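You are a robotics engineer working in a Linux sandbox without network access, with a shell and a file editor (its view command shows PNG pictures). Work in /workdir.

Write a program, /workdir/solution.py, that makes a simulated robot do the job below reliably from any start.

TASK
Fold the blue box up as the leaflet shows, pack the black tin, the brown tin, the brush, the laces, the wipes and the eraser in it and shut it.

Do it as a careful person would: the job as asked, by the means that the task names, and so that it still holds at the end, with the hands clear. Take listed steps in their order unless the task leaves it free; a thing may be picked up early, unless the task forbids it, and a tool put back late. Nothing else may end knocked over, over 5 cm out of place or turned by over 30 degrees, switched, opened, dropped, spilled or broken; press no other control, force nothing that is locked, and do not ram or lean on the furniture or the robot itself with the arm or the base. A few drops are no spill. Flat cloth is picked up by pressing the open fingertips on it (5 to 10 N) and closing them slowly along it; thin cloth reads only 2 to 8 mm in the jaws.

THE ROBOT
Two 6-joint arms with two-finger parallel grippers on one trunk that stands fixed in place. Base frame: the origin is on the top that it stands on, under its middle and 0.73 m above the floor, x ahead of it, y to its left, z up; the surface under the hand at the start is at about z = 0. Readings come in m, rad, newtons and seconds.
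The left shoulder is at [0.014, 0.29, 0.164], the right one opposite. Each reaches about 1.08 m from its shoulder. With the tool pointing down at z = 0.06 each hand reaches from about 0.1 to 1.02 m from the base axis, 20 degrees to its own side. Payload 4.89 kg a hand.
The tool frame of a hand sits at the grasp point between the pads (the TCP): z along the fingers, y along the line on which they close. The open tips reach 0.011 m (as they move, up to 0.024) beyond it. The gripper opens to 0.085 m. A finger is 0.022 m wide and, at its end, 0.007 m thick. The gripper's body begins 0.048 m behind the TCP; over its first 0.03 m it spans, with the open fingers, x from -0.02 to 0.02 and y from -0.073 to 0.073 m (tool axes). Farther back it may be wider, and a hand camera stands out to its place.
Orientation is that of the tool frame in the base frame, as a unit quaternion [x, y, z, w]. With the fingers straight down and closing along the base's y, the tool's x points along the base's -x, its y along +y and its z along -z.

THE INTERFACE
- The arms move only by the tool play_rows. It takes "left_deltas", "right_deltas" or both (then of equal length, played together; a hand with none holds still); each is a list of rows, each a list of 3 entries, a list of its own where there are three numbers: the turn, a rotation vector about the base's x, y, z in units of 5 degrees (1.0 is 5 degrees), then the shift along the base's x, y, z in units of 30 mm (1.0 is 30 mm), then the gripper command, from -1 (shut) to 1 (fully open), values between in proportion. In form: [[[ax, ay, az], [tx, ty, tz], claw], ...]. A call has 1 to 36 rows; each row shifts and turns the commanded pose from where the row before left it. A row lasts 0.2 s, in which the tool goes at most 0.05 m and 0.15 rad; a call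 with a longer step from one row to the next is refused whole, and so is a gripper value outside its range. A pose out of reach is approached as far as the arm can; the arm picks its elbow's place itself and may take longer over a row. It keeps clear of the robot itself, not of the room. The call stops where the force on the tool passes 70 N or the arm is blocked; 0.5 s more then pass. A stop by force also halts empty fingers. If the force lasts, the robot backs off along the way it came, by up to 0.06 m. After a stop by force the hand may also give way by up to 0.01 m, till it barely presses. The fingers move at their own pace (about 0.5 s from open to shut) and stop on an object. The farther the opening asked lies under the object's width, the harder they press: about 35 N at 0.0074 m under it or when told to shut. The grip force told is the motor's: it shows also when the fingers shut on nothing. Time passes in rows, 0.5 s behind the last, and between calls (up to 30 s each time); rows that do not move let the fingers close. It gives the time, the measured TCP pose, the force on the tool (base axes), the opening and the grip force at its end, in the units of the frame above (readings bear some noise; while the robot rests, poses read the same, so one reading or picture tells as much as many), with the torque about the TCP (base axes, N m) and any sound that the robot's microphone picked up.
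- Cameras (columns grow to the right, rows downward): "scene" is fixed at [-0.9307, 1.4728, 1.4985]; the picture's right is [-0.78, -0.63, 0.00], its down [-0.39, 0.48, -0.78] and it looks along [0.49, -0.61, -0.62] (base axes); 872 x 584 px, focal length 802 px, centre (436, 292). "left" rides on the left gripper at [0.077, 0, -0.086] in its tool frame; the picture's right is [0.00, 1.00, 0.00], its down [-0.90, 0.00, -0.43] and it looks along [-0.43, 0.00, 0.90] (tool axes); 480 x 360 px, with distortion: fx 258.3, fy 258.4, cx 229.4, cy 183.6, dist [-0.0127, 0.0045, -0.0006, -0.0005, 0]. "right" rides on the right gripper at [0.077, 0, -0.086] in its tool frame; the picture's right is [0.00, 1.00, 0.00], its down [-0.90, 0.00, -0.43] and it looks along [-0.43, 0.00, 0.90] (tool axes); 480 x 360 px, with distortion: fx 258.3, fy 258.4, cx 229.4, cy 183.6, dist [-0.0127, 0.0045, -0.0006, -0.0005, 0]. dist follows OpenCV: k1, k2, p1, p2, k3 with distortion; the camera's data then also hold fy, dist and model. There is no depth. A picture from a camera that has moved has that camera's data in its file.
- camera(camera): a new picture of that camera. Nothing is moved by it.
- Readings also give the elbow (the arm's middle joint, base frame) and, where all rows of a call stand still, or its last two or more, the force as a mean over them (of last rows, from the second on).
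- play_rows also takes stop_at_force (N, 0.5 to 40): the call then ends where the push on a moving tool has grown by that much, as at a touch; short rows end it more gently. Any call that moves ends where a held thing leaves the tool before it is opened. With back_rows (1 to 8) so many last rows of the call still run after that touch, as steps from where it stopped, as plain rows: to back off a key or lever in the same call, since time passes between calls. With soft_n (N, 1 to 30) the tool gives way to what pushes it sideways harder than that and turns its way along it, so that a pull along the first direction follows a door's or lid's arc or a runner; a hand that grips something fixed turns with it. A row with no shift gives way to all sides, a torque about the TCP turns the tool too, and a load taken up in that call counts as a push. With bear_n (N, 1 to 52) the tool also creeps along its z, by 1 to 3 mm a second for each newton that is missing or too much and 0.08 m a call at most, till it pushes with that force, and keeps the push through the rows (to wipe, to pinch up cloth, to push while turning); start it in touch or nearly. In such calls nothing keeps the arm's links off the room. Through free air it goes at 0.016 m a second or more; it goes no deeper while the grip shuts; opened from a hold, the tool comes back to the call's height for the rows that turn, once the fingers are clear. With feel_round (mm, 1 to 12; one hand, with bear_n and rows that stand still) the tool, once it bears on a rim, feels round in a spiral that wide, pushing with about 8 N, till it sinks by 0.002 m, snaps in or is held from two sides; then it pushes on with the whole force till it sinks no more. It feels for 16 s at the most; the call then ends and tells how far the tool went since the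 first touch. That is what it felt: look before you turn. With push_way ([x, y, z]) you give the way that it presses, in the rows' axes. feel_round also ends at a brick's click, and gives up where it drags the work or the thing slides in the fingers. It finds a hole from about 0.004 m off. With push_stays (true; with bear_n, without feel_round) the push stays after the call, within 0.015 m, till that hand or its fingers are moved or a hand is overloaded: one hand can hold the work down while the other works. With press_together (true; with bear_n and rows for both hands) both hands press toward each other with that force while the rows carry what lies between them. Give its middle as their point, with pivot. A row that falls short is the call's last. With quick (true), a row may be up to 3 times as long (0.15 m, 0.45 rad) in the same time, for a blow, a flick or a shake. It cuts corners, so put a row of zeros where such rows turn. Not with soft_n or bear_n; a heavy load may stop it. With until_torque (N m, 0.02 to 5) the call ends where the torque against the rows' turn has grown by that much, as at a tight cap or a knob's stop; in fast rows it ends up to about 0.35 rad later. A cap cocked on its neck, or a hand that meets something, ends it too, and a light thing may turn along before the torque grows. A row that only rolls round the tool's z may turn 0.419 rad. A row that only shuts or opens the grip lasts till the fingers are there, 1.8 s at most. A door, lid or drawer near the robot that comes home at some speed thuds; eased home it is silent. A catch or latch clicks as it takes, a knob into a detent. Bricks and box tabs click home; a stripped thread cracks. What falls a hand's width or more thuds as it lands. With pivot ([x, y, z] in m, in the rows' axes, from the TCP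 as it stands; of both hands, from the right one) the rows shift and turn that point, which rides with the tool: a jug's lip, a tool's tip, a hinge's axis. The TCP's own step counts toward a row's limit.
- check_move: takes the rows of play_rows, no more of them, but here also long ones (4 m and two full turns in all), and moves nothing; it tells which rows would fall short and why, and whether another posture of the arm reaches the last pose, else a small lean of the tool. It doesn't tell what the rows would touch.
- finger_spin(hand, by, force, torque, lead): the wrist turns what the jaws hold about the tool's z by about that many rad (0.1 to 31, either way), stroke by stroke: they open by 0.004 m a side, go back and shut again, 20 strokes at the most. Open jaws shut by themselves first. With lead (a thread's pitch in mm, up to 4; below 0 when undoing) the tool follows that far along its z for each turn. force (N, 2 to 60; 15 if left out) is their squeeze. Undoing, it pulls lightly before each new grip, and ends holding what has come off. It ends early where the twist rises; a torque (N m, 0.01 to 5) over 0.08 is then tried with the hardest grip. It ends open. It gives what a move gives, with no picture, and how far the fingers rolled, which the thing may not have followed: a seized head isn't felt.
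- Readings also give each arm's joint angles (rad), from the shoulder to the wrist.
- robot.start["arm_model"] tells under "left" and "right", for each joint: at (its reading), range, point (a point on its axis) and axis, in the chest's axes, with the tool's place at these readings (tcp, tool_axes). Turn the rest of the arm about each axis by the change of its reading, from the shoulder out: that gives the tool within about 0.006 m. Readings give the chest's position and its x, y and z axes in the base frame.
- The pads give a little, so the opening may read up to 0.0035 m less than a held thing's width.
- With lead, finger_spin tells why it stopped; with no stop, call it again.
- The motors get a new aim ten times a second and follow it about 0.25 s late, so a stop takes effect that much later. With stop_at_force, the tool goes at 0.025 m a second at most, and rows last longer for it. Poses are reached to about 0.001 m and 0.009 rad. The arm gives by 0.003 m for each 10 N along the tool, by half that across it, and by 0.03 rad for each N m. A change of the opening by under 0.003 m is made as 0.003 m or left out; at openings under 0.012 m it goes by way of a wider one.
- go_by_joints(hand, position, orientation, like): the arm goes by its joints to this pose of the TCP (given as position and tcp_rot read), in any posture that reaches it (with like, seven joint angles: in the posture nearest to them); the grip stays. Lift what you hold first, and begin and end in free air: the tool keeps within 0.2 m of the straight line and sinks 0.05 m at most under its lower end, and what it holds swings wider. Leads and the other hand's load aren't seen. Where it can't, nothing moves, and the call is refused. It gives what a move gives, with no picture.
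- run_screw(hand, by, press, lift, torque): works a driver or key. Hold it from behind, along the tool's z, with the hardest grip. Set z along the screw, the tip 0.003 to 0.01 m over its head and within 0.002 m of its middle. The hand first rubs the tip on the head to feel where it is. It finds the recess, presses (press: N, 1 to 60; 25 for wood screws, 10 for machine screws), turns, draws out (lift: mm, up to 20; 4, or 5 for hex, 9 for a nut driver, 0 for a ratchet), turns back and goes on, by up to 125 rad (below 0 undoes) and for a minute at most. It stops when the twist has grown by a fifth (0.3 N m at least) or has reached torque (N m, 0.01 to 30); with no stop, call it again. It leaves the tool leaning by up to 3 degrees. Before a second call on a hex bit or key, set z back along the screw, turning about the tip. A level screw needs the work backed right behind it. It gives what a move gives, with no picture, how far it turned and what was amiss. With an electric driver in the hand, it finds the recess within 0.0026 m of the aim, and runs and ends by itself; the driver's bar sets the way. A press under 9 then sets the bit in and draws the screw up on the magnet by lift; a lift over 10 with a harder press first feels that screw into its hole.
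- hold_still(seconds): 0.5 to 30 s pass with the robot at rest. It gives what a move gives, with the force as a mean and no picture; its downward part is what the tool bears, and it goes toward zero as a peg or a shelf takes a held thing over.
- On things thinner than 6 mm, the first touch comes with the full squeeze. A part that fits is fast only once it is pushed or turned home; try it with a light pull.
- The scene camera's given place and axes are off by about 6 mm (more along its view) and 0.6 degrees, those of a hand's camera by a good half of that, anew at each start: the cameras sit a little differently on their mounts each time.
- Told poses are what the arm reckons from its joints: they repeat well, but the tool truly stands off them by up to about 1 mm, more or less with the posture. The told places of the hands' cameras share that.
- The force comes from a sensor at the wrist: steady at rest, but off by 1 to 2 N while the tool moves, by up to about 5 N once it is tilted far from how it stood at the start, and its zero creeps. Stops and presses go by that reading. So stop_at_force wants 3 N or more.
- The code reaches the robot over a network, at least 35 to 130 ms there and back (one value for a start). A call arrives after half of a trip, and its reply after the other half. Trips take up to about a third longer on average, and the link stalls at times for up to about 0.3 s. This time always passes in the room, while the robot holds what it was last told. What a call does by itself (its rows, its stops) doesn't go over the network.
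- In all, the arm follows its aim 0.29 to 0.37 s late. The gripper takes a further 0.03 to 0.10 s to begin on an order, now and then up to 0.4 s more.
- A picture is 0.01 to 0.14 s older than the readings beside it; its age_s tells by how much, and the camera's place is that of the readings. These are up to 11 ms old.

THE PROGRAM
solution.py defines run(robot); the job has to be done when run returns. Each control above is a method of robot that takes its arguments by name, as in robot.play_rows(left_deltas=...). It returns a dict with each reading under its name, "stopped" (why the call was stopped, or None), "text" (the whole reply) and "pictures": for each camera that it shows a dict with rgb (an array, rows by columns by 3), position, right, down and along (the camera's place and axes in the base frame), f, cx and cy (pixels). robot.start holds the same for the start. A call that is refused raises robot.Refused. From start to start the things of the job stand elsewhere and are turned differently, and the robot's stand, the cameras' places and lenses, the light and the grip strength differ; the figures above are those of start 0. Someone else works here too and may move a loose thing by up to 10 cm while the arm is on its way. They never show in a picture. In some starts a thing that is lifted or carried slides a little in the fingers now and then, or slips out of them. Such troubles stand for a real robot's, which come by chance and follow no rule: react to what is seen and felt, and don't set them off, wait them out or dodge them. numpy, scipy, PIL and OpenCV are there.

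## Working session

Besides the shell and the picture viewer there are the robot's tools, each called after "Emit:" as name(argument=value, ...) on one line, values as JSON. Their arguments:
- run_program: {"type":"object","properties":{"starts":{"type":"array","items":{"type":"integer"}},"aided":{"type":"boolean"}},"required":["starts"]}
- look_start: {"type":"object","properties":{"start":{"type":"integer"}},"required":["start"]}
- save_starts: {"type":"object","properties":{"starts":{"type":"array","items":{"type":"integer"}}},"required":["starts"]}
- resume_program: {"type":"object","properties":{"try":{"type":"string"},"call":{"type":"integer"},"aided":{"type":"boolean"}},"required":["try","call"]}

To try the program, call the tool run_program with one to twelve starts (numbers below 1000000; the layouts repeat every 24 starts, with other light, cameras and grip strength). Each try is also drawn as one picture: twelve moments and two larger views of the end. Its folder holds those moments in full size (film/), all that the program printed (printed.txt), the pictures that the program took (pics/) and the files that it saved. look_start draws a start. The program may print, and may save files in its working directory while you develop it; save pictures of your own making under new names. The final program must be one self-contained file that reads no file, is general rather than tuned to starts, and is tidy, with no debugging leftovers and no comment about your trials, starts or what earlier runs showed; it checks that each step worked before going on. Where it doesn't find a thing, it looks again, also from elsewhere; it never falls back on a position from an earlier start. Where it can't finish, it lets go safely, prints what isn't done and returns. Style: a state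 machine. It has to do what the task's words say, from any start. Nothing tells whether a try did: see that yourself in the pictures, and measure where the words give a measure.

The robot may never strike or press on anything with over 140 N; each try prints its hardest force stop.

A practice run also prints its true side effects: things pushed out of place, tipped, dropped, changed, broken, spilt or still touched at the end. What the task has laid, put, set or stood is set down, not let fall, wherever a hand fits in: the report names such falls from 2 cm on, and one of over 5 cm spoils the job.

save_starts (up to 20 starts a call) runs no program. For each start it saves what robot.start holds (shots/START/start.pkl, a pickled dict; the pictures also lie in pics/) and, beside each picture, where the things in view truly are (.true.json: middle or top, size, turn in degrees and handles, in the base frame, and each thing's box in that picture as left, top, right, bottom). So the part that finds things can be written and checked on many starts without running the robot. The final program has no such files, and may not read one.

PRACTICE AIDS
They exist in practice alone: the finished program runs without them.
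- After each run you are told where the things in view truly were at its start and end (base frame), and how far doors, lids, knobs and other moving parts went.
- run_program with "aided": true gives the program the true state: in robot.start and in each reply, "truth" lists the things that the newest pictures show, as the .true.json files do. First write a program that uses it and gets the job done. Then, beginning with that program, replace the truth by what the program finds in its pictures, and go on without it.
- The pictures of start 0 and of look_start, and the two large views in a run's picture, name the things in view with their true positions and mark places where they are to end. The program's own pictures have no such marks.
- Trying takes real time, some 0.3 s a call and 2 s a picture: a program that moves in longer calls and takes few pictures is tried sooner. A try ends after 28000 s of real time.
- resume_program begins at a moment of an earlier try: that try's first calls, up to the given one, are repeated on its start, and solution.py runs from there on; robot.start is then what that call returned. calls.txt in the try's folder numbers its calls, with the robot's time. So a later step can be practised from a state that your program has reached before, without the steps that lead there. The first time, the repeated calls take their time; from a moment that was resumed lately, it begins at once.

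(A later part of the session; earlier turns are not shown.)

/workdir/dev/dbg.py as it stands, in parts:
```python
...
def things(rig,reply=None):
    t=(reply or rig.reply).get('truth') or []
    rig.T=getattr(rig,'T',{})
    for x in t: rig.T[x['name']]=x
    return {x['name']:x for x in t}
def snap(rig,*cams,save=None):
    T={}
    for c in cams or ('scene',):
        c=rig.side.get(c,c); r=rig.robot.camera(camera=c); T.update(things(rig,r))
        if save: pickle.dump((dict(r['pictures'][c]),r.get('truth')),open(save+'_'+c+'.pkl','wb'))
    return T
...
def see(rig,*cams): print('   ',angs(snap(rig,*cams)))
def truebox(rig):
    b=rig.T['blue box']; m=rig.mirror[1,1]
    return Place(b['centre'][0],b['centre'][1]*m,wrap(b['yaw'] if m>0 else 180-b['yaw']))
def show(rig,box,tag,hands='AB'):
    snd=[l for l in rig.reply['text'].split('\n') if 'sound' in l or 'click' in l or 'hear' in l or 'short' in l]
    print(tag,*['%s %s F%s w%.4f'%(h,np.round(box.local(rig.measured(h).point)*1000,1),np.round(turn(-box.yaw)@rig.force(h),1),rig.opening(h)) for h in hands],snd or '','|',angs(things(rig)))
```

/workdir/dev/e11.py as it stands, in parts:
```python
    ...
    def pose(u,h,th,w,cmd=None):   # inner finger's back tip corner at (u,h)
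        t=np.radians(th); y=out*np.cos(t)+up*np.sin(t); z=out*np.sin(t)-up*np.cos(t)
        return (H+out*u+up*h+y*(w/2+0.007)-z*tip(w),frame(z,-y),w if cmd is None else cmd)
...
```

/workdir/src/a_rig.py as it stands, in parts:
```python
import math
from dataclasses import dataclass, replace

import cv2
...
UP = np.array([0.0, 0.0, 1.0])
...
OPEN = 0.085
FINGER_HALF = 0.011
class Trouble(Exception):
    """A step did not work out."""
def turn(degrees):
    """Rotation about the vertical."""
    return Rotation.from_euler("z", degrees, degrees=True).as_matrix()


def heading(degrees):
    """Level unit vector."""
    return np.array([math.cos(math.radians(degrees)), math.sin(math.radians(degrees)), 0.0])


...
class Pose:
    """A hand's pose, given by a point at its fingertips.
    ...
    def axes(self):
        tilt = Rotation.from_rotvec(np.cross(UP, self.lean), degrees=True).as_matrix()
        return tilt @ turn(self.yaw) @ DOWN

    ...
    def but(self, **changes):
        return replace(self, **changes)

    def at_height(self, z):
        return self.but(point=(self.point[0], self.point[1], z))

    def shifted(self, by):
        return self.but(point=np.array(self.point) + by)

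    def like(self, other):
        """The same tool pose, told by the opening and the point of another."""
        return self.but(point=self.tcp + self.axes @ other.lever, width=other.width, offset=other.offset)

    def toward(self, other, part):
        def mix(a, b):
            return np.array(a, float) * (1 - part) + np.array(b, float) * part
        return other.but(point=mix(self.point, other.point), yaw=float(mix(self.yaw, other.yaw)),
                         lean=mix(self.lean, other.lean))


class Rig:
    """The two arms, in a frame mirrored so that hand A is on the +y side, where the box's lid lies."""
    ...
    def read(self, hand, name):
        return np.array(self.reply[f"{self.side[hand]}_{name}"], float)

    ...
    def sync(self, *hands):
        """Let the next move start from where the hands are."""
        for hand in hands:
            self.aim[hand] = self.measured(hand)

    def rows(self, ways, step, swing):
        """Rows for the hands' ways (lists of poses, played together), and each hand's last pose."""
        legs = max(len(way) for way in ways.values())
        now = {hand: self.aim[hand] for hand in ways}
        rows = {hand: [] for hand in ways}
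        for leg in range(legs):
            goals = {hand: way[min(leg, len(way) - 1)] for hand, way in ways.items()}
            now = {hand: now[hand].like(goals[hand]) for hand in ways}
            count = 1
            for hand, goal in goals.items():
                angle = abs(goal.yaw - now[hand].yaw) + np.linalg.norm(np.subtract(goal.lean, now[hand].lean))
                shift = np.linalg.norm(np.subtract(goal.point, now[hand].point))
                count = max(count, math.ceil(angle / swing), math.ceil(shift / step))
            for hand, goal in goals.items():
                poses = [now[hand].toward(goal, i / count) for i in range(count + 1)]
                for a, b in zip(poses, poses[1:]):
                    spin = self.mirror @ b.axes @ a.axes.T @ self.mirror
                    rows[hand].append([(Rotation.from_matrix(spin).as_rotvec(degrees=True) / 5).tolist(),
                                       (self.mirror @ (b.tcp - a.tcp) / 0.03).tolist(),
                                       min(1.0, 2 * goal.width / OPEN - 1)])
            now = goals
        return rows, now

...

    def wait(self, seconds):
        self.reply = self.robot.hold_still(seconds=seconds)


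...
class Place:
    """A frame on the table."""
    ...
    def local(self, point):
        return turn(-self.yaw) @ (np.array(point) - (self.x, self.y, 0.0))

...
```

Emit:
run_program(starts=[1], aided=true)

```text
start 1: the program crashed; ended at 38 s after 18 calls; force stops 0; side effects: none; picture: runs/019_start1/film.png
truly, at the start (base frame, m): blue box middle [0.233, -0.122, 0.002], turned -172.0 degrees; black tin middle [0.279, 0.171, 0.011], turned -30.0 degrees; blue box inside top [0.233, -0.124, 0.003], turned -172.0 degrees; brown tin middle [0.19, 0.247, 0.011], turned 170.0 degrees; brush middle [0.269, 0.328, 0.012], turned 156.0 degrees; laces middle [0.019, 0.128, 0.009], turned 82.0 degrees; wipes middle [0.153, 0.163, 0.01], turned -164.0 degrees; eraser middle [0.381, 0.14, 0.009], turned -50.0 degrees; blue box left front ear middle [0.349, 0.007, 0.002], turned to -0.0 degrees (shut 90.0, open 0.0); blue box left side middle [0.365, -0.104, 0.002], turned to 0.0 degrees (shut 90.0, open 0.0); blue box left back ear middle [0.38, -0.216, 0.002], turned to 0.0 degrees (shut 90.0, open 0.0); blue box front wall middle [0.218, -0.01, 0.002], turned to -0.0 degrees (shut 90.0, open 0.0); blue box wall top middle [0.214, 0.02, 0.002], turned to -0.0 degrees (shut 90.0, open 0.0); blue box inner wall middle [0.21, 0.049, 0.002], turned to -0.0 degrees (shut 90.0, open 0.0); blue box back wall middle [0.248, -0.234, 0.002], turned to -0.0 degrees (shut 90.0, open 0.0)
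truly, at the end (base frame, m): blue box middle [0.231, -0.122, 0.002], turned -172.0 degrees; black tin middle [0.279, 0.171, 0.011], turned -30.0 degrees; blue box inside top [0.232, -0.124, 0.003], turned -172.0 degrees; brown tin middle [0.19, 0.247, 0.011], turned 170.0 degrees; brush middle [0.269, 0.328, 0.012], turned 156.0 degrees; laces middle [0.019, 0.128, 0.009], turned 82.0 degrees; wipes middle [0.153, 0.163, 0.01], turned -164.0 degrees; eraser middle [0.381, 0.14, 0.009], turned -50.0 degrees; blue box left side middle [0.342, -0.107, 0.028], turned to 79.0 degrees (shut 90.0, open 0.0); blue box right side middle [0.099, -0.14, 0.002], turned to 0.0 degrees (shut 90.0, open 0.0); blue box back wall middle [0.246, -0.235, 0.002], turned to 0.0 degrees (shut 90.0, open 0.0); blue box front wall middle [0.216, -0.01, 0.002], turned to 0.0 degrees (shut 90.0, open 0.0); blue box left front ear middle [0.327, 0.004, 0.028], turned to -0.0 degrees (shut 90.0, open 0.0); blue box left back ear middle [0.357, -0.219, 0.028], turned to -0.1 degrees (shut 90.0, open 0.0); blue box right back ear middle [0.114, -0.251, 0.002], turned to 0.0 degrees (shut 90.0, open 0.0); blue box right front ear middle [0.085, -0.028, 0.002], turned to 0.0 degrees (shut 90.0, open 0.0)
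truly, parts that move: blue box left front ear turns from 90 (shut) to 0 (open) degrees: -0 at the start, -0 to -0 on the way, -0 at the end; blue box left side turns from 90 (shut) to 0 (open) degrees: 0 at the start, 0 to 134.1 on the way, 79 at the end; blue box left back ear turns from 90 (shut) to 0 (open) degrees: 0 at the start, -0.1 to 0 on the way, -0.1 at the end; blue box front wall turns from 90 (shut) to 0 (open) degrees: -0 at the start, -0 to -0 on the way, 0 at the end; blue box wall top turns from 90 (shut) to 0 (open) degrees: -0 at the start, -0 to -0 on the way, -0 at the end; blue box inner wall turns from 90 (shut) to 0 (open) degrees: -0 at the start, -0 to -0 on the way, -0 at the end; blue box back wall turns from 90 (shut) to 0 (open) degrees: -0 at the start, -0 to -0 on the way, 0 at the end; blue box left lid wing turns from 90 (shut) to 0 (open) degrees: 0 at the start, 0 to 0 on the way, 0 at the end
Place(x=0.233, y=np.float64(0.122), yaw=-8.0) {'A': Pose(point=array([ 0.4748, -0.0236,  0.2794]), yaw=0.22918281247558342, lean=array([-0.0002,  0.1146,  0.    ]), width=0.085, offset=(0.0, 0.0)), 'B': Pose(point=array([ 0.5306, -0.5778,  0.3015]), yaw=0.0, lean=array([-0., -0.,  0.]), width=0.085, offset=(0.0, 0.0))}
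above A [166.1   0.3   8.8] F[0.3 0.5 0.5] w0.0000 B [-50.4   0.7  14.1] F[-1.1  0.6  0.5] w0.0596  | box [0.233, -0.122, 0.002] -172.0 0 
above+1 A [165.9   0.3   8.7] F[0.4 0.1 0.8] w0.0000 B [-50.3   0.5  14.2] F[-1.1  0.6  0.5] w0.0596  | box [0.233, -0.122, 0.002] -172.0 0 
down A [165.9   0.1  -0.2] F[-1.2  0.8  3.7] w0.0000 B [-50.1   1.1   3. ] F[-1.7 -0.4 19.6] w0.0625  | box [0.233, -0.122, 0.002] -172.0 0 
press A [158.8  -0.4  -0.2] F[12.4  0.1  2. ] w0.0000 B [-50.7   1.2   3. ] F[-3.7 -0.8 19.5] w0.0629  | box [0.232, -0.122, 0.002] -172.0 0 
lift A [147.4  -0.3  32.4] F[11.4 -0.3  2.9] w0.0000 B [-51.8   1.2   3. ] F[-5.7 -1.  19.5] w0.0629  | box [0.231, -0.122, 0.002] -172.0 0 LS:36.5
    box [0.231, -0.122, 0.002] -172.0 0 LS:36.5
    box [0.231, -0.122, 0.002] -172.0 0 LS:15.6
80 A [118.7  -0.2  39.1] F[3.5 0.7 1.4] w0.0000 B [-51.8   1.2   3. ] F[-5.5 -1.1 19.5] w0.0629  | box [0.231, -0.122, 0.002] -172.0 0 LS:76.3
top A [79.2 -0.5 30.3] F[ 2.4 -0.1  3.4] w0.0000 B [-51.8   1.2   3. ] F[-5.5 -1.  19.4] w0.0629  | box [0.231, -0.122, 0.002] -172.0 0 LS:133.8
    box [0.231, -0.122, 0.002] -172.0 0 LS:134.1
    box [0.231, -0.122, 0.002] -172.0 0 LS:79
Traceback (most recent call last):
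  File "solution.py", line 242, in run
    side(rig,box,1,'A','B')
    ~~~~^^^^^^^^^^^^^^^^^^^
  File "solution.py", line 238, in side
    rig.go(**{hold:hp.at_height(0.12)})
    ~~~~~~^^^^^^^^^^^^^^^^^^^^^^^^^^^^^
  File "solution.py", line 165, in go
    raise Trouble(self.reply["stopped"])
<run_path>.Trouble: stopped in row 3 (left hand): the held thing left the tool; the commanded pose is now the measured one
```

```bash
cd /workdir && python3 - <<'EOF'
s=open('src/a_rig.py').read()
a=s.index("    def rows(self, ways"); z=s.index("    def wait(self")
s=s[:a]+'''    def steps(self, ways, step, swing):
        """Cut the hands' ways (lists of poses, played together) into steps of one row each."""
        now = {hand: self.aim[hand] for hand in ways}
        steps = []
        for leg in range(max(len(way) for way in ways.values())):
            goals = {hand: way[min(leg, len(way) - 1)] for hand, way in ways.items()}
            now = {hand: now[hand].like(goals[hand]) for hand in ways}
            count = 1
            for hand, goal in goals.items():
                angle = abs(goal.yaw - now[hand].yaw) + np.linalg.norm(np.subtract(goal.lean, now[hand].lean))
                shift = np.linalg.norm(np.subtract(goal.point, now[hand].point))
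                count = max(count, math.ceil(angle / swing), math.ceil(shift / step))
            steps += [{hand: now[hand].toward(goals[hand], (i + 1) / count) for hand in ways} for i in range(count)]
            now = goals
        return steps

    def rows(self, steps):
        rows = {}
        for hand in steps[0]:
            poses = [self.aim[hand]] + [step[hand] for step in steps]
            rows[f"{self.side[hand]}_deltas"] = [
                [(Rotation.from_matrix(self.mirror @ b.axes @ a.axes.T @ self.mirror).as_rotvec(True) / 5).tolist(),
                 (self.mirror @ (b.tcp - a.tcp) / 0.03).tolist(), min(1.0, 2 * b.width / OPEN - 1)]
                for a, b in zip(poses, poses[1:])]
        return rows

    def go(self, step=0.04, swing=8.0, rest=0, carrying=False, **ways):
        """Move the hands through poses; step (m) and swing (degrees) are the most for one row."""
        ways = {hand: [way] if isinstance(way, Pose) else list(way) for hand, way in ways.items()}
        steps = self.steps(ways, step, swing)
        steps += steps[-1:] * rest
        while steps:
            part, steps = steps[:36], steps[36:]
            self.reply = self.robot.play_rows(**self.rows(part))
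            self.aim.update(part[-1])
            stopped = self.reply["stopped"]
            if stopped:
                self.sync("A", "B")
                row = re.search(r"row (\\d+)", stopped)
                if carrying or not row or "left the tool" not in stopped:
                    raise Trouble(stopped)
                steps = part[int(row.group(1)) - 1:] + steps
                steps = self.steps({hand: [pose] for hand, pose in steps[0].items()}, step, swing) + steps[1:]

'''+s[z:]
s=s.replace("import math\n","import math\nimport re\n")
open('src/a_rig.py','w').write(s)
EOF
cat > dev/e17.py <<'EOF'
arc=lambda r,a:(r*math.cos(math.radians(a)),r*math.sin(math.radians(a)))
def flap(box,hinge,out,yaw):
    o=box.way(out); H=box.at(*hinge,0)
    return lambda u,h,lean=-3:Pose(H+o*u+UP*h,box.yaw+yaw,o*lean,0,(-FINGER_HALF,0))
def hold(rig,h,hp):
    rig.go(**{h:[hp.at_height(0.12),hp.at_height(0.015)]}); rig.sync(h)
    rig.go(**{h:hp.at_height(-0.005)},step=0.006)
def free(rig,h,z=0.12): rig.go(**{h:rig.aim[h].at_height(z)})
def lift(rig,box,push,pp,L,over=0.006,top=40):
    P=lambda p,**k:rig.go(**{push:p},**k)
    P([pp(L+0.008,0.12),pp(L+0.006,0.008)]); rig.sync(push)
    P(pp(L+0.006,-0.001),step=0.005,rest=2); show(rig,box,'down')
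    P([pp(L-0.002,-0.0015),pp(L-over,-0.002)],step=0.004); show(rig,box,'press')
    r=L-over
    P([pp(arc(r,a)[0],arc(r,a)[1]-0.002*(1-a/top)) for a in range(5,top+1,5)],step=0.01); show(rig,box,'lift')
    rig.wait(2)
    P([pp(L+0.006,arc(L,top)[1]),pp(L+0.006,0.005)],step=0.01); show(rig,box,'rest',push)
def crease(rig,box,push,pp,L,top):
    P=lambda p,**k:rig.go(**{push:p},**k)
    P([pp(arc(L,a)[0]+0.0015,max(0.005,arc(L,a)[1]-0.014),0) for a in range(20,81,10)],step=0.01)
    way=[pp(arc(L-0.014,a)[0]+arc(0.0015,a)[1],arc(L-0.014,a)[1]-arc(0.0015,a)[0]+0.0015,0) for a in np.linspace(90,top,6)]
    P(way,step=0.01); show(rig,box,'top'); rig.wait(8)
    P(way[::-1]+[pp(0.025,L-0.01,0),pp(0.025,0.12,0)],step=0.02); show(rig,box,'done','')
def side(rig,box,sx,push,h):
    pp=flap(box,(sx*0.1065,0),0 if sx>0 else 180,{'A':-180,'B':180}[push] if sx>0 else 0)
    hold(rig,h,Pose(box.at(-sx*0.05,0,0),box.yaw+({'A':-180,'B':180}[h] if sx<0 else 0),box.way(0)*-sx*10,0.06))
    lift(rig,box,push,pp,0.0535); crease(rig,box,push,pp,0.0535,138); free(rig,h)
def ear(rig,box,sx,sy,top=152):
    h='A' if sy>0 else 'B'
    def at(a,gap=0.0,r=0.036):
        c,s=arc(1,a); d=np.array([-sx*s,sy*c]); n=np.array([sx*c,sy*s])
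        q=np.array([sx*0.113,sy*0.0835])+r*d+n*(0.0015+gap+0.013*abs(c)+0.011*abs(s))
        return Pose(box.at(*q,0.028),box.yaw-90*sy)
    P=lambda p,**k:rig.go(**{h:p},**k)
    P([at(0,0.012).at_height(0.12),at(0,0.012)]); rig.sync(h)
    P([at(a) for a in range(0,91,15)],step=0.012); show(rig,box,'ear90',h)
    P([at(a) for a in np.linspace(100,top,5)],step=0.012); show(rig,box,'ear top',h); rig.wait(8)
    P([at(a) for a in np.linspace(top,75,5)]+[at(75).at_height(0.12)],step=0.02); show(rig,box,'ear rest','')
def run(robot):
    rig=Rig(robot,True); things(rig); box=truebox(rig)
    rig.go(A=Pose((0.35,0.25,0.25),-180),B=Pose((0.25,-0.1,0.25)))
    side(rig,box,1,'A','B')
    box=truebox(rig)
    rig.go(A=Pose((0.3,0.2,0.15),-180),B=Pose((0.12,0.08,0.15)))
    side(rig,box,-1,'B','A'); see(rig)
    box=truebox(rig)
    rig.go(A=Pose((0.3,0.25,0.15),-90),B=Pose((0.2,0.0,0.15),90))
    hold(rig,'B',Pose(box.at(0,-0.04,0),box.yaw+90,box.way(-90)*10,0.06))
    for sx in (1,-1): ear(rig,box,sx,1)
    free(rig,'B'); see(rig); box=truebox(rig)
    rig.go(A=Pose((0.3,0.25,0.15),-90),B=Pose((0.2,0.0,0.15),90))
    hold(rig,'A',Pose(box.at(0,0.03,0),box.yaw-90,box.way(90)*10,0.06))
    for sx in (1,-1): ear(rig,box,sx,-1)
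    see(rig)
EOF
cat src/a_rig.py dev/dbg.py dev/e17.py > solution.py
```

```text
(no output)
```

Emit:
run_program(starts=[1], aided=true)

```text
start 1: the program crashed; ended at 88 s after 37 calls; force stops 1, the hardest at 70 N; side effects: kit box is still touched; kit box left back ear is still touched; picture: runs/020_start1/film.png
truly, at the start (base frame, m): blue box middle [0.233, -0.122, 0.002], turned -172.0 degrees; black tin middle [0.279, 0.171, 0.011], turned -30.0 degrees; blue box inside top [0.233, -0.124, 0.003], turned -172.0 degrees; brown tin middle [0.19, 0.247, 0.011], turned 170.0 degrees; brush middle [0.269, 0.328, 0.012], turned 156.0 degrees; laces middle [0.019, 0.128, 0.009], turned 82.0 degrees; wipes middle [0.153, 0.163, 0.01], turned -164.0 degrees; eraser middle [0.381, 0.14, 0.009], turned -50.0 degrees; blue box left front ear middle [0.349, 0.007, 0.002], turned to -0.0 degrees (shut 90.0, open 0.0); blue box left side middle [0.365, -0.104, 0.002], turned to 0.0 degrees (shut 90.0, open 0.0); blue box left back ear middle [0.38, -0.216, 0.002], turned to 0.0 degrees (shut 90.0, open 0.0); blue box front wall middle [0.218, -0.01, 0.002], turned to -0.0 degrees (shut 90.0, open 0.0); blue box wall top middle [0.214, 0.02, 0.002], turned to -0.0 degrees (shut 90.0, open 0.0); blue box inner wall middle [0.21, 0.049, 0.002], turned to -0.0 degrees (shut 90.0, open 0.0); blue box back wall middle [0.248, -0.234, 0.002], turned to -0.0 degrees (shut 90.0, open 0.0)
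truly, at the end (base frame, m): blue box middle [0.201, -0.095, 0.002], turned -172.0 degrees; black tin middle [0.279, 0.171, 0.011], turned -30.0 degrees; brown tin middle [0.19, 0.247, 0.011], turned 170.0 degrees; brush middle [0.269, 0.328, 0.012], turned 156.0 degrees; laces middle [0.019, 0.128, 0.009], turned 82.0 degrees; wipes middle [0.153, 0.163, 0.01], turned -164.0 degrees; eraser middle [0.381, 0.14, 0.009], turned -50.0 degrees; blue box left back ear middle [0.31, -0.191, 0.028], turned to 23.8 degrees (shut 90.0, open 0.0); blue box left side middle [0.307, -0.08, 0.028], turned to 88.9 degrees (shut 90.0, open 0.0); blue box front wall middle [0.186, 0.017, 0.002], turned to 0.6 degrees (shut 90.0, open 0.0); blue box left lid wing middle [0.353, -0.301, 0.002], turned to 0.1 degrees (shut 90.0, open 0.0); blue box back wall middle [0.216, -0.207, 0.002], turned to 0.0 degrees (shut 90.0, open 0.0); blue box left front ear middle [0.292, 0.031, 0.028], turned to -0.4 degrees (shut 90.0, open 0.0); blue box wall top middle [0.182, 0.047, 0.002], turned to 0.5 degrees (shut 90.0, open 0.0); blue box right side middle [0.09, -0.11, 0.028], turned to 77.2 degrees (shut 90.0, open 0.0); blue box lid middle [0.231, -0.314, 0.002], turned to -0.0 degrees (shut 90.0, open 0.0)
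truly, parts that move: blue box left front ear turns from 90 (shut) to 0 (open) degrees: -0 at the start, -0.4 to -0 on the way, -0.4 at the end; blue box left side turns from 90 (shut) to 0 (open) degrees: 0 at the start, 0 to 133.5 on the way, 88.9 at the end; blue box left back ear turns from 90 (shut) to 0 (open) degrees: 0 at the start, 0 to 38.9 on the way, 23.8 at the end; blue box front wall turns from 90 (shut) to 0 (open) degrees: -0 at the start, -0 to 2 on the way, 0.6 at the end; blue box wall top turns from 90 (shut) to 0 (open) degrees: -0 at the start, -0 to 0.6 on the way, 0.5 at the end; blue box inner wall turns from 90 (shut) to 0 (open) degrees: -0 at the start, -0 to -0 on the way, -0 at the end; blue box back wall turns from 90 (shut) to 0 (open) degrees: -0 at the start, -8.5 to 0.1 on the way, 0 at the end; blue box left lid wing turns from 90 (shut) to 0 (open) degrees: 0 at the start, 0 to 0.1 on the way, 0.1 at the end
72.0 0 
press A [159.2   0.3  -0.1] F[13.   0.5  2. ] w0.0000 B [-50.7   0.5   2.9] F[-4.2 -1.3 20.6] w0.0629  | box [0.232, -0.122, 0.002] -172.0 0 
lift A [147.9   0.5  32.3] F[10.5  0.9  2. ] w0.0000 B [-51.4   0.7   3.2] F[-6.  -1.1 20.6] w0.0629  | box [0.232, -0.122, 0.002] -172.0 0 LS:36.8
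rest A [166.5   0.6   4.9] F[-0.8  0.7 -0.3] w0.0000  | box [0.232, -0.122, 0.002] -172.0 0 LS:15.5
top A [79.8  0.  31. ] F[1.  0.5 4. ] w0.0000 B [-51.3   0.8   3.2] F[-5.8 -1.1 20.5] w0.0629  | box [0.232, -0.122, 0.002] -172.0 0 LS:133
done  | box [0.232, -0.123, 0.002] -172.0 0 LS:78.6
down A [50.2  0.2  3.2] F[-6.5  1.8 26.8] w0.0633 B [-165.9   -0.1   -0.3] F[-0.8  1.5  1.3] w0.0000  | box [0.232, -0.122, 0.002] -172.0 0 LS:78.6
press A [52.2  0.4  3.3] F[-1.7  1.8 25. ] w0.0629 B [-158.    -0.4   -0.4] F[-12.9  -0.4   5.8] w0.0000  | box [0.234, -0.122, 0.002] -172.0 0 LS:78.6
lift A [53.6  0.2  3.1] F[ 2.4  1.6 24.1] w0.0629 B [-147.    -1.2   30.8] F[-10.6  -0.5   2.3] w0.0000  | box [0.235, -0.122, 0.002] -172.0 0 LS:78.6 RS:35.8
rest B [-165.8   -0.8    4.8] F[-0.2  0.7  0.2] w0.0000  | box [0.235, -0.122, 0.002] -172.0 0 LS:78.6 RS:14.9
top A [54.2  0.2  3.1] F[ 3.3  1.5 23.7] w0.0629 B [-78.8   0.3  30.9] F[-2.4  0.8  4.1] w0.0000  | box [0.236, -0.122, 0.002] -172.0 0 LS:78.6 RS:131.4
done  | box [0.236, -0.122, 0.002] -172.0 0 LS:78.6 RS:77.6
    box [0.234, -0.122, 0.002] -172.0 0 LS:78.5 RS:77.6
ear90 A [ 81.9 103.   31.6] F[12.7 26.1  6.9] w0.0000  | box [0.223, -0.11, 0.004] -172.0 2 BW:-8.5 FW:2 LBE:38.9 LS:102.4 RS:77.5 WT:0.6
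Traceback (most recent call last):
  File "solution.py", line 267, in run
    for sx in (1,-1): ear(rig,box,sx,1)
                      ~~~^^^^^^^^^^^^^^
  File "solution.py", line 255, in ear
    P([at(a) for a in np.linspace(100,top,5)],step=0.012); show(rig,box,'ear top',h); rig.wait(8)
    ~^^^^^^^^^^^^^^^^^^^^^^^^^^^^^^^^^^^^^^^^^^^^^^^^^^^^
  File "solution.py", line 252, in <lambda>
    P=lambda p,**k:rig.go(**{h:p},**k)
                   ~~~~~~^^^^^^^^^^^^^
  File "solution.py", line 170, in go
    raise Trouble(stopped)
<run_path>.Trouble: stopped in row 4 (left hand): the force on the tool passed its limit at 70 N (the readings are from after the stop); the commanded pose is now the measured one
```

```bash
cd /workdir
python3 - <<'EOF'
s=open('dev/e17.py').read()
a=s.index("def ear(")
open('dev/f1.py','w').write(s[:a]+'''def pinch(rig,box,h,sx,y,lean=14):
    sy=1 if h=='A' else -1
    p=Pose(box.at(sx*(0.1065+0.03*0.14),y,0.03),box.yaw-90*sy,box.way(0)*8*sx+box.way(90)*lean*sy,0.04)
    rig.go(**{h:[p.at_height(0.12),p.shifted(-p.axes[:,2]*0.04)]}); rig.sync(h)
    rig.go(**{h:p.shifted(p.axes[:,2]*-0.0015)},step=0.015)
    rig.go(**{h:rig.aim[h].like(p.but(width=0))},rest=2); show(rig,box,'pinch',h)
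    return p
def unpinch(rig,h,p):
    rig.go(**{h:rig.aim[h].like(p)},rest=1)
    q=rig.aim[h].shifted(-p.axes[:,2]*0.04)
    rig.go(**{h:[q,q.at_height(0.12)]})
def ear(rig,box,sx,sy,top=152):
    h='A' if sy>0 else 'B'; o='B' if sy>0 else 'A'
    def at(a,gap=0.0,r=0.036):
        c,s=arc(1,a); d=np.array([-sx*s,sy*c]); n=np.array([sx*c,sy*s])
        q=np.array([sx*0.111,sy*0.0835])+r*d+n*(0.0015+gap+0.013*abs(c)+0.011*abs(s))
        return Pose(box.at(*q,0.028),box.yaw-90*sy)
    P=lambda p,**k:rig.go(**{h:p},**k)
    rig.go(**{h:at(0,0.012).at_height(0.12),o:Pose(box.at(sx*0.11,-sy*0.06,0.12),box.yaw+90*sy,width=0.04)})
    p=pinch(rig,box,o,sx,-sy*0.052)
    P([at(0,0.012)]); rig.sync(h)
    P([at(a) for a in range(0,31,15)],step=0.012,rest=2); show(rig,box,'ear30',h)
    P([at(a) for a in range(45,91,15)],step=0.012,rest=2); show(rig,box,'ear90',h)
    P([at(a) for a in np.linspace(100,top,5)],step=0.012); rig.wait(8); show(rig,box,'ear top')
    P([at(a) for a in np.linspace(top,75,5)]+[at(75).at_height(0.12)],step=0.02)
    unpinch(rig,o,p); see(rig)
''')
open('dev/e18.py','w').write('''def run(robot):
    rig=Rig(robot,True); snap(rig); box=truebox(rig)
    rig.go(A=Pose((0.3,0.25,0.15),-90),B=Pose((0.2,0.0,0.15),90))
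    for sx in (1,-1):
        for sy in (-1,1): ear(rig,box,sx,sy)
''')
EOF
cat src/a_rig.py dev/dbg.py dev/f1.py dev/e18.py > solution.py; cat runs/020_start1/calls.txt | sed -n 26,37p
```

```text
26 61.0 s play_rows
27 69.6 s hold_still
28 72.7 s play_rows
29 73.8 s play_rows
30 74.9 s play_rows
31 75.0 s camera
32 78.5 s play_rows
33 80.3 s play_rows
34 82.4 s play_rows
35 84.3 s play_rows
36 86.9 s play_rows
37 88.2 s play_rows
```

Emit:
resume_program(try="020_start1", call=31, aided=true)

```text
start 1: the program crashed; ended at 136 s after 30 calls; force stops 0; side effects: pressed on wallx+ with the arm or base; picture: runs/021_start1/film.png
truly, at the start (base frame, m): blue box middle [0.233, -0.122, 0.002], turned -172.0 degrees; black tin middle [0.279, 0.171, 0.011], turned -30.0 degrees; blue box inside top [0.233, -0.124, 0.003], turned -172.0 degrees; brown tin middle [0.19, 0.247, 0.011], turned 170.0 degrees; brush middle [0.269, 0.328, 0.012], turned 156.0 degrees; laces middle [0.019, 0.128, 0.009], turned 82.0 degrees; wipes middle [0.153, 0.163, 0.01], turned -164.0 degrees; eraser middle [0.381, 0.14, 0.009], turned -50.0 degrees; blue box left front ear middle [0.349, 0.007, 0.002], turned to -0.0 degrees (shut 90.0, open 0.0); blue box left side middle [0.365, -0.104, 0.002], turned to 0.0 degrees (shut 90.0, open 0.0); blue box left back ear middle [0.38, -0.216, 0.002], turned to 0.0 degrees (shut 90.0, open 0.0); blue box front wall middle [0.218, -0.01, 0.002], turned to -0.0 degrees (shut 90.0, open 0.0); blue box wall top middle [0.214, 0.02, 0.002], turned to -0.0 degrees (shut 90.0, open 0.0); blue box inner wall middle [0.21, 0.049, 0.002], turned to -0.0 degrees (shut 90.0, open 0.0); blue box back wall middle [0.248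, -0.234, 0.002], turned to -0.0 degrees (shut 90.0, open 0.0)
truly, at the end (base frame, m): blue box middle [0.234, -0.121, 0.002], turned -173.0 degrees; black tin middle [0.279, 0.171, 0.011], turned -30.0 degrees; blue box inside top [0.234, -0.122, 0.003], turned -173.0 degrees; brown tin middle [0.19, 0.247, 0.011], turned 170.0 degrees; brush middle [0.269, 0.328, 0.012], turned 156.0 degrees; laces middle [0.019, 0.128, 0.009], turned 82.0 degrees; wipes middle [0.153, 0.163, 0.01], turned -164.0 degrees; eraser middle [0.381, 0.14, 0.009], turned -50.0 degrees; blue box right front ear middle [0.109, -0.023, 0.027], turned to 0.0 degrees (shut 90.0, open 0.0); blue box right back ear middle [0.136, -0.246, 0.027], turned to 0.0 degrees (shut 90.0, open 0.0); blue box right side middle [0.122, -0.135, 0.028], turned to 77.3 degrees (shut 90.0, open 0.0); blue box back wall middle [0.248, -0.233, 0.002], turned to -0.0 degrees (shut 90.0, open 0.0); blue box front wall middle [0.22, -0.008, 0.002], turned to 0.0 degrees (shut 90.0, open 0.0); blue box wall top middle [0.216, 0.021, 0.002], turned to -0.0 degrees (shut 90.0, open 0.0); blue box inner wall middle [0.213, 0.05, 0.002], turned to -0.0 degrees (shut 90.0, open 0.0); blue box right lid wing middle [0.14, -0.359, 0.002], turned to 0.0 degrees (shut 90.0, open 0.0)
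truly, parts that move: blue box left front ear turns from 90 (shut) to 0 (open) degrees: -0 at the start, -0 to 149.7 on the way, 88.6 at the end; blue box left side turns from 90 (shut) to 0 (open) degrees: 0 at the start, 0 to 133.5 on the way, 79.1 at the end; blue box left back ear turns from 90 (shut) to 0 (open) degrees: 0 at the start, 0 to 149.2 on the way, 88 at the end; blue box front wall turns from 90 (shut) to 0 (open) degrees: -0 at the start, -0 to -0 on the way, 0 at the end; blue box wall top turns from 90 (shut) to 0 (open) degrees: -0 at the start, -0 to -0 on the way, -0 at the end; blue box inner wall turns from 90 (shut) to 0 (open) degrees: -0 at the start, -0 to -0 on the way, -0 at the end; blue box back wall turns from 90 (shut) to 0 (open) degrees: -0 at the start, -0 to 0.2 on the way, -0 at the end; blue box left lid wing turns from 90 (shut) to 0 (open) degrees: 0 at the start, 0 to 0 on the way, 0 at the end
pinch A [110.9  52.3  30.8] F[-0.7  0.5  1.4] w0.0033  | box [0.233, -0.124, 0.002] -171.0 0 LS:81.9
ear30 B [ 109.2 -124.2   27.8] F[1.7 0.3 0.9] w0.0000  | box [0.232, -0.126, 0.002] -170.0 0 LFE:19.6 LS:81.8
ear90 B [ 74.5 -96.4  27.1] F[ 0.2 -0.7  0.8] w0.0000  | box [0.233, -0.126, 0.002] -170.0 0 LFE:86.1 LS:81.9
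ear top A [111.   52.3  30.8] F[0.3 1.5 0.3] w0.0030 B [ 77.6 -60.2  27.3] F[-0.3 -0.   0. ] w0.0000  | box [0.233, -0.125, 0.002] -171.0 0 LFE:149.6 LS:81.9
    box [0.233, -0.125, 0.002] -171.0 0 LFE:88.7 LS:78.9
pinch B [111.  -52.4  30.8] F[-0.4 -0.8  3.4] w0.0030  | box [0.234, -0.121, 0.002] -173.0 0 LFE:88.6 LS:81.9
ear30 A [109.3 123.3  27.5] F[0.9 1.1 0.1] w0.0000  | box [0.233, -0.119, 0.002] -174.0 0 LBE:23.7 LFE:88.6 LS:81.9
ear90 A [74.9 96.2 27.2] F[-0.4  0.8 -0.7] w0.0000  | box [0.233, -0.119, 0.002] -174.0 0 LBE:88.6 LFE:88.6 LS:81.9
ear top A [78.  60.1 27.3] F[-1.2  0.6  0.1] w0.0000 B [111.  -52.5  30.8] F[-0.5  0.6  2.2] w0.0030  | box [0.234, -0.121, 0.002] -173.0 0 LBE:148.6 LFE:88.6 LS:81.9
    box [0.234, -0.121, 0.002] -173.0 0 LBE:88 LFE:88.6 LS:79.1
Traceback (most recent call last):
  File "solution.py", line 276, in run
    for sy in (-1,1): ear(rig,box,sx,sy)
                      ~~~^^^^^^^^^^^^^^^
  File "solution.py", line 265, in ear
    p=pinch(rig,box,o,sx,-sy*0.052)
  File "solution.py", line 249, in pinch
    rig.go(**{h:[p.at_height(0.12),p.shifted(-p.axes[:,2]*0.04)]}); rig.sync(h)
    ~~~~~~^^^^^^^^^^^^^^^^^^^^^^^^^^^^^^^^^^^^^^^^^^^^^^^^^^^^^^^^
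  File "solution.py", line 170, in go
    raise Trouble(stopped)
<run_path>.Trouble: stopped in row 3 (right hand): the arm was blocked (upper arm on something outside); the commanded pose is now the measured one
```

View /workdir/runs/021_start1/film.png

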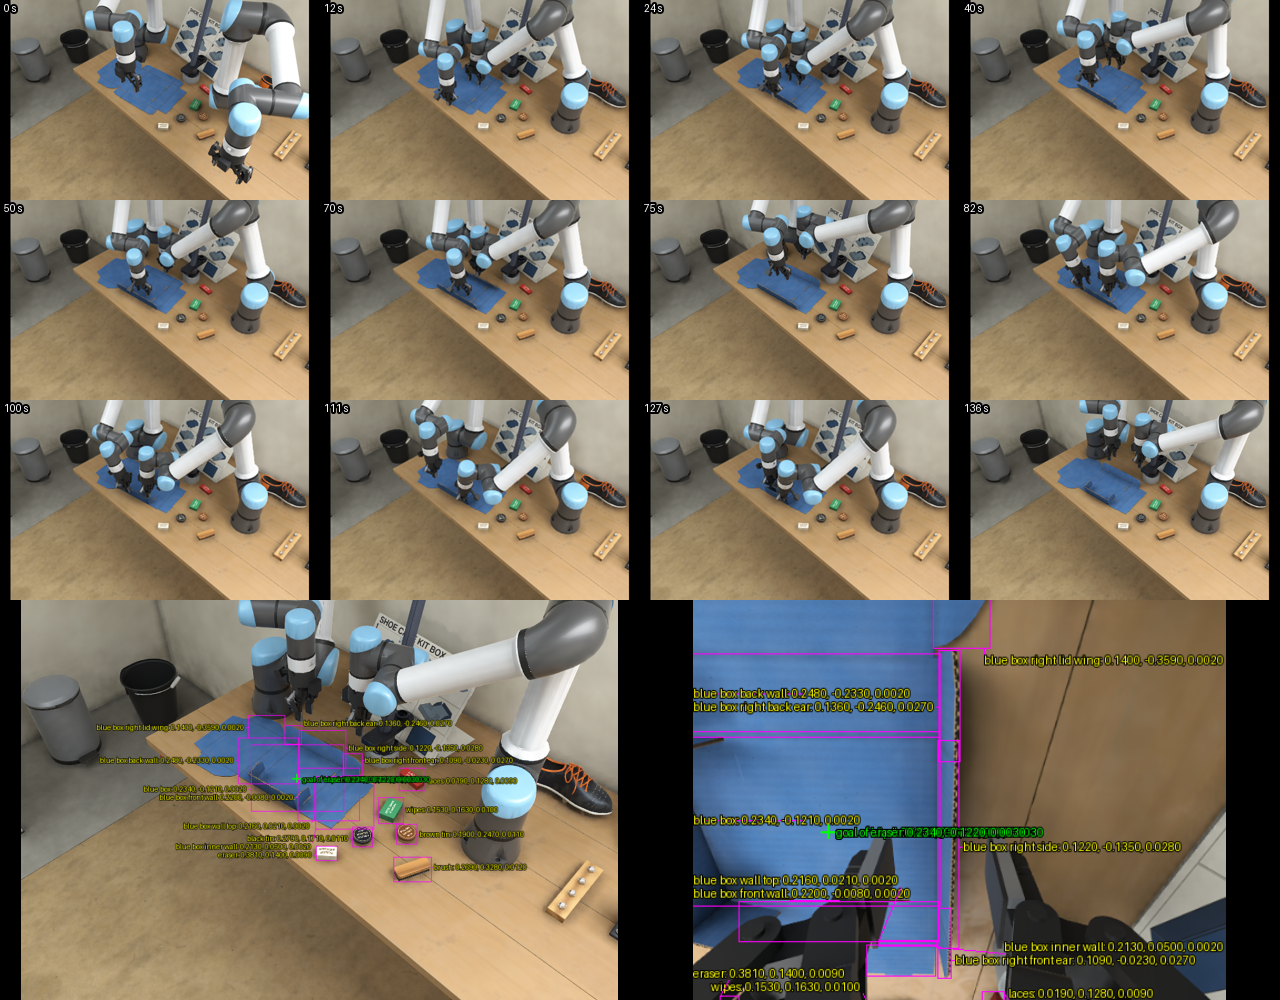

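```bash
cd /workdir && python3 -c "
import cv2,numpy as np
cv2.imwrite('/tmp/a.jpg',np.hstack([cv2.imread('shots/%d/pics/000_scene.png'%s) for s in (1,21)]))"; tail -3 runs/021_start1/calls.txt
```

```text
59 131.9 s camera
60 134.0 s play_rows
61 135.9 s play_rows
```

View /tmp/a.jpg

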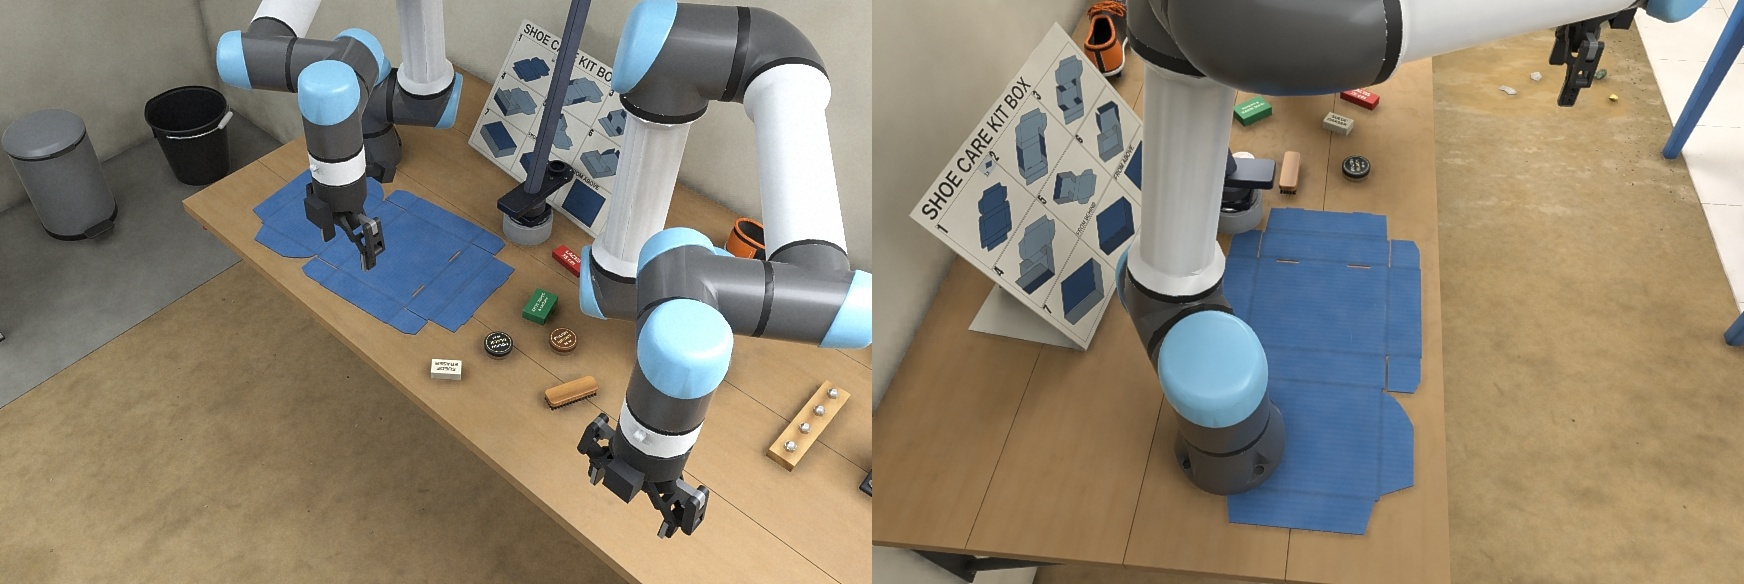

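```bash
cd /workdir
cat > src/b_arm.py <<'EOF'


def arm_points(hand, pose):
    """Shoulder, elbow and wrist points of an arm at a pose, and its joint angles; None out of reach."""
    flip = np.array([1.0, -1.0 if hand == "A" else 1.0, 1.0])
    axes = pose.axes * flip[:, None] * flip
    base = np.array([0.06, -0.42, 0.164])
    wrist = pose.tcp * flip - 0.242 * axes[:, 2] - base
    radius = math.hypot(wrist[0], wrist[1])
    if radius < 0.15:
        return None
    swing = math.degrees(math.atan2(wrist[1], wrist[0]) - math.asin(0.134 / radius))
    ahead, across = heading(swing), heading(swing + 90)
    link = np.cross(axes[:, 2], across)
    link /= np.linalg.norm(link)
    knuckle = wrist - 0.0997 * link
    out, high = knuckle @ ahead, knuckle[2]
    span = math.hypot(out, high)
    if not 0.13 < span < 0.8:
        return None
    raised = math.atan2(out, high) - math.acos((0.425 ** 2 + span ** 2 - 0.392 ** 2) / (2 * 0.425 * span))
    elbow = 0.425 * (math.sin(raised) * ahead + math.cos(raised) * UP)
    points = [0.138 * across, elbow + 0.138 * across, elbow + 0.007 * across,
              knuckle - 0.127 * across, knuckle, wrist]
    return [(base + point) * flip for point in points], swing, math.degrees(raised)
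EOF
cat > /tmp/t.py <<'EOF'
exec(open('src/a_rig.py').read()+open('src/b_arm.py').read())
np.set_printoptions(precision=3,suppress=True,linewidth=200)
print(arm_points('B',Pose((0.4918,-0.2696,0.294-0.011),width=0.085)))
print(arm_points('A',Pose((0.5509,0.1063,0.311-0.011),width=0.085)))
box=Place(.234,.121,-7)
p=Pose(box.at(-0.11,0.052,0.12),box.yaw-90,box.way(0)*-8+box.way(90)*14,0.04)
for k in (0,.3,.6,1): print(arm_points('A',Pose(box.at(-0.11,0.06,0.12),box.yaw-90,width=0.04).toward(p,k)))
print('elbow min x (tool down, z=.12)')
for y in np.arange(-0.3,0.31,0.05):
    print('%.2f'%y,*['%6.2f'%(min(q[0] for q in r[0]) if (r:=arm_points('A',Pose((x,y,0.12)))) else 9) for x in np.arange(0.0,0.4,0.05)])
EOF
python3 /tmp/t.py
```

```text
([array([ 0.055, -0.282,  0.164]), array([ 0.003, -0.284,  0.586]), array([ 0.008, -0.415,  0.586]), array([ 0.397, -0.4  ,  0.536]), array([ 0.392, -0.273,  0.536]), array([ 0.492, -0.27 ,  0.536])], 2.1624267234382324, -6.93897925900855)
([array([0.014, 0.29 , 0.164]), array([0.086, 0.265, 0.582]), array([0.13 , 0.388, 0.582]), array([0.499, 0.259, 0.553]), array([0.457, 0.139, 0.553]), array([0.551, 0.106, 0.553])], 19.28189520349718, 10.34683425995887)
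([array([-0.025,  0.311,  0.164]), array([-0.249,  0.486,  0.48 ]), array([-0.168,  0.589,  0.48 ]), array([0.132, 0.355, 0.385]), array([0.053, 0.255, 0.385]), array([0.132, 0.194, 0.385])], 37.91643445609399, -41.94472104318477)
([array([-0.019,  0.307,  0.164]), array([-0.276,  0.487,  0.451]), array([-0.201,  0.594,  0.451]), array([0.115, 0.373, 0.377]), array([0.042, 0.269, 0.377]), array([0.123, 0.212, 0.384])], 34.99999836291348, -47.48618109855881)
([array([-0.012,  0.302,  0.164]), array([-0.305,  0.48 ,  0.415]), array([-0.237,  0.592,  0.415]), array([0.096, 0.39 , 0.367]), array([0.03 , 0.281, 0.367]), array([0.114, 0.23 , 0.381])], 31.274330872527926, -53.77115962807902)
([array([0.003, 0.294, 0.164]), array([-0.345,  0.451,  0.35 ]), array([-0.291,  0.571,  0.35 ]), array([0.066, 0.41 , 0.354]), array([0.014, 0.294, 0.354]), array([0.103, 0.254, 0.374])], 24.243598805958108, -64.09646413181018)
elbow min x (tool down, z=.12)
-0.30  -0.08  -0.08  -0.07  -0.07  -0.07  -0.06  -0.06  -0.06
-0.25  -0.08  -0.08  -0.07  -0.07  -0.07  -0.06  -0.06  -0.05
-0.20  -0.08  -0.08  -0.07  -0.07  -0.07  -0.06  -0.06  -0.05
-0.15  -0.08  -0.07  -0.07  -0.07  -0.06  -0.06  -0.05  -0.05
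-0.10  -0.08  -0.07  -0.07  -0.07  -0.06  -0.05  -0.05  -0.04
-0.05  -0.08  -0.07  -0.07  -0.06  -0.06  -0.05  -0.04  -0.04
-0.00  -0.08  -0.08  -0.08  -0.07  -0.06  -0.04  -0.04  -0.03
0.05  -0.09  -0.10  -0.11  -0.10  -0.09  -0.07  -0.04  -0.02
0.10  -0.11  -0.13  -0.14  -0.14  -0.12  -0.10  -0.07  -0.03
0.15  -0.14  -0.17  -0.19  -0.19  -0.17  -0.14  -0.10  -0.05
0.20  -0.17  -0.23  -0.26  -0.25  -0.22  -0.18  -0.13  -0.08
0.25  -0.24  -0.32  -0.34  -0.32  -0.27  -0.22  -0.16  -0.10
0.30   9.00   9.00   9.00  -0.34  -0.30  -0.24  -0.18  -0.11
```

```bash
cd /workdir && cat >> dev/f1.py <<'EOF'
def drag(rig,box,goal,h,sx,y):
    p=pinch(rig,box,h,sx,y,0)
    q=rig.aim[h]; d=goal.yaw-box.yaw
    rig.go(**{h:q.but(point=goal.at(*box.local(q.point)),yaw=q.yaw+d,lean=turn(d)@q.lean)},step=0.015,swing=3)
    unpinch(rig,h,p); snap(rig); print('dragged',truebox(rig),goal)
EOF
cat > dev/e19.py <<'EOF'
def run(robot):
    rig=Rig(robot,True); snap(rig); box=truebox(rig)
    rig.go(A=Pose((0.35,0.25,0.15),-90),B=Pose((0.33,0.0,0.15),90))
    drag(rig,box,Place(0.25,0.08,0),'B',1,0); box=truebox(rig)
    rig.go(A=Pose((0.2,0.15,0.12),-90),B=Pose((0.2,-0.05,0.15),90))
    for sy in (-1,1): ear(rig,box,-1,sy)
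    box=truebox(rig)
    rig.go(A=Pose((0.25,0.15,0.12),-90),B=Pose((0.2,-0.08,0.15),90))
    hold(rig,'A',Pose(box.at(-0.03,0.02,0),box.yaw-90,box.way(90)*5,0.03)); see(rig)
    pp=flap(box,(-0.03,-0.0865),-90,90)
    lift(rig,box,'B',pp,0.110,0.005,30); see(rig)
EOF
cat src/a_rig.py dev/dbg.py dev/f1.py dev/e19.py > solution.py
```

```text
(no output)
```

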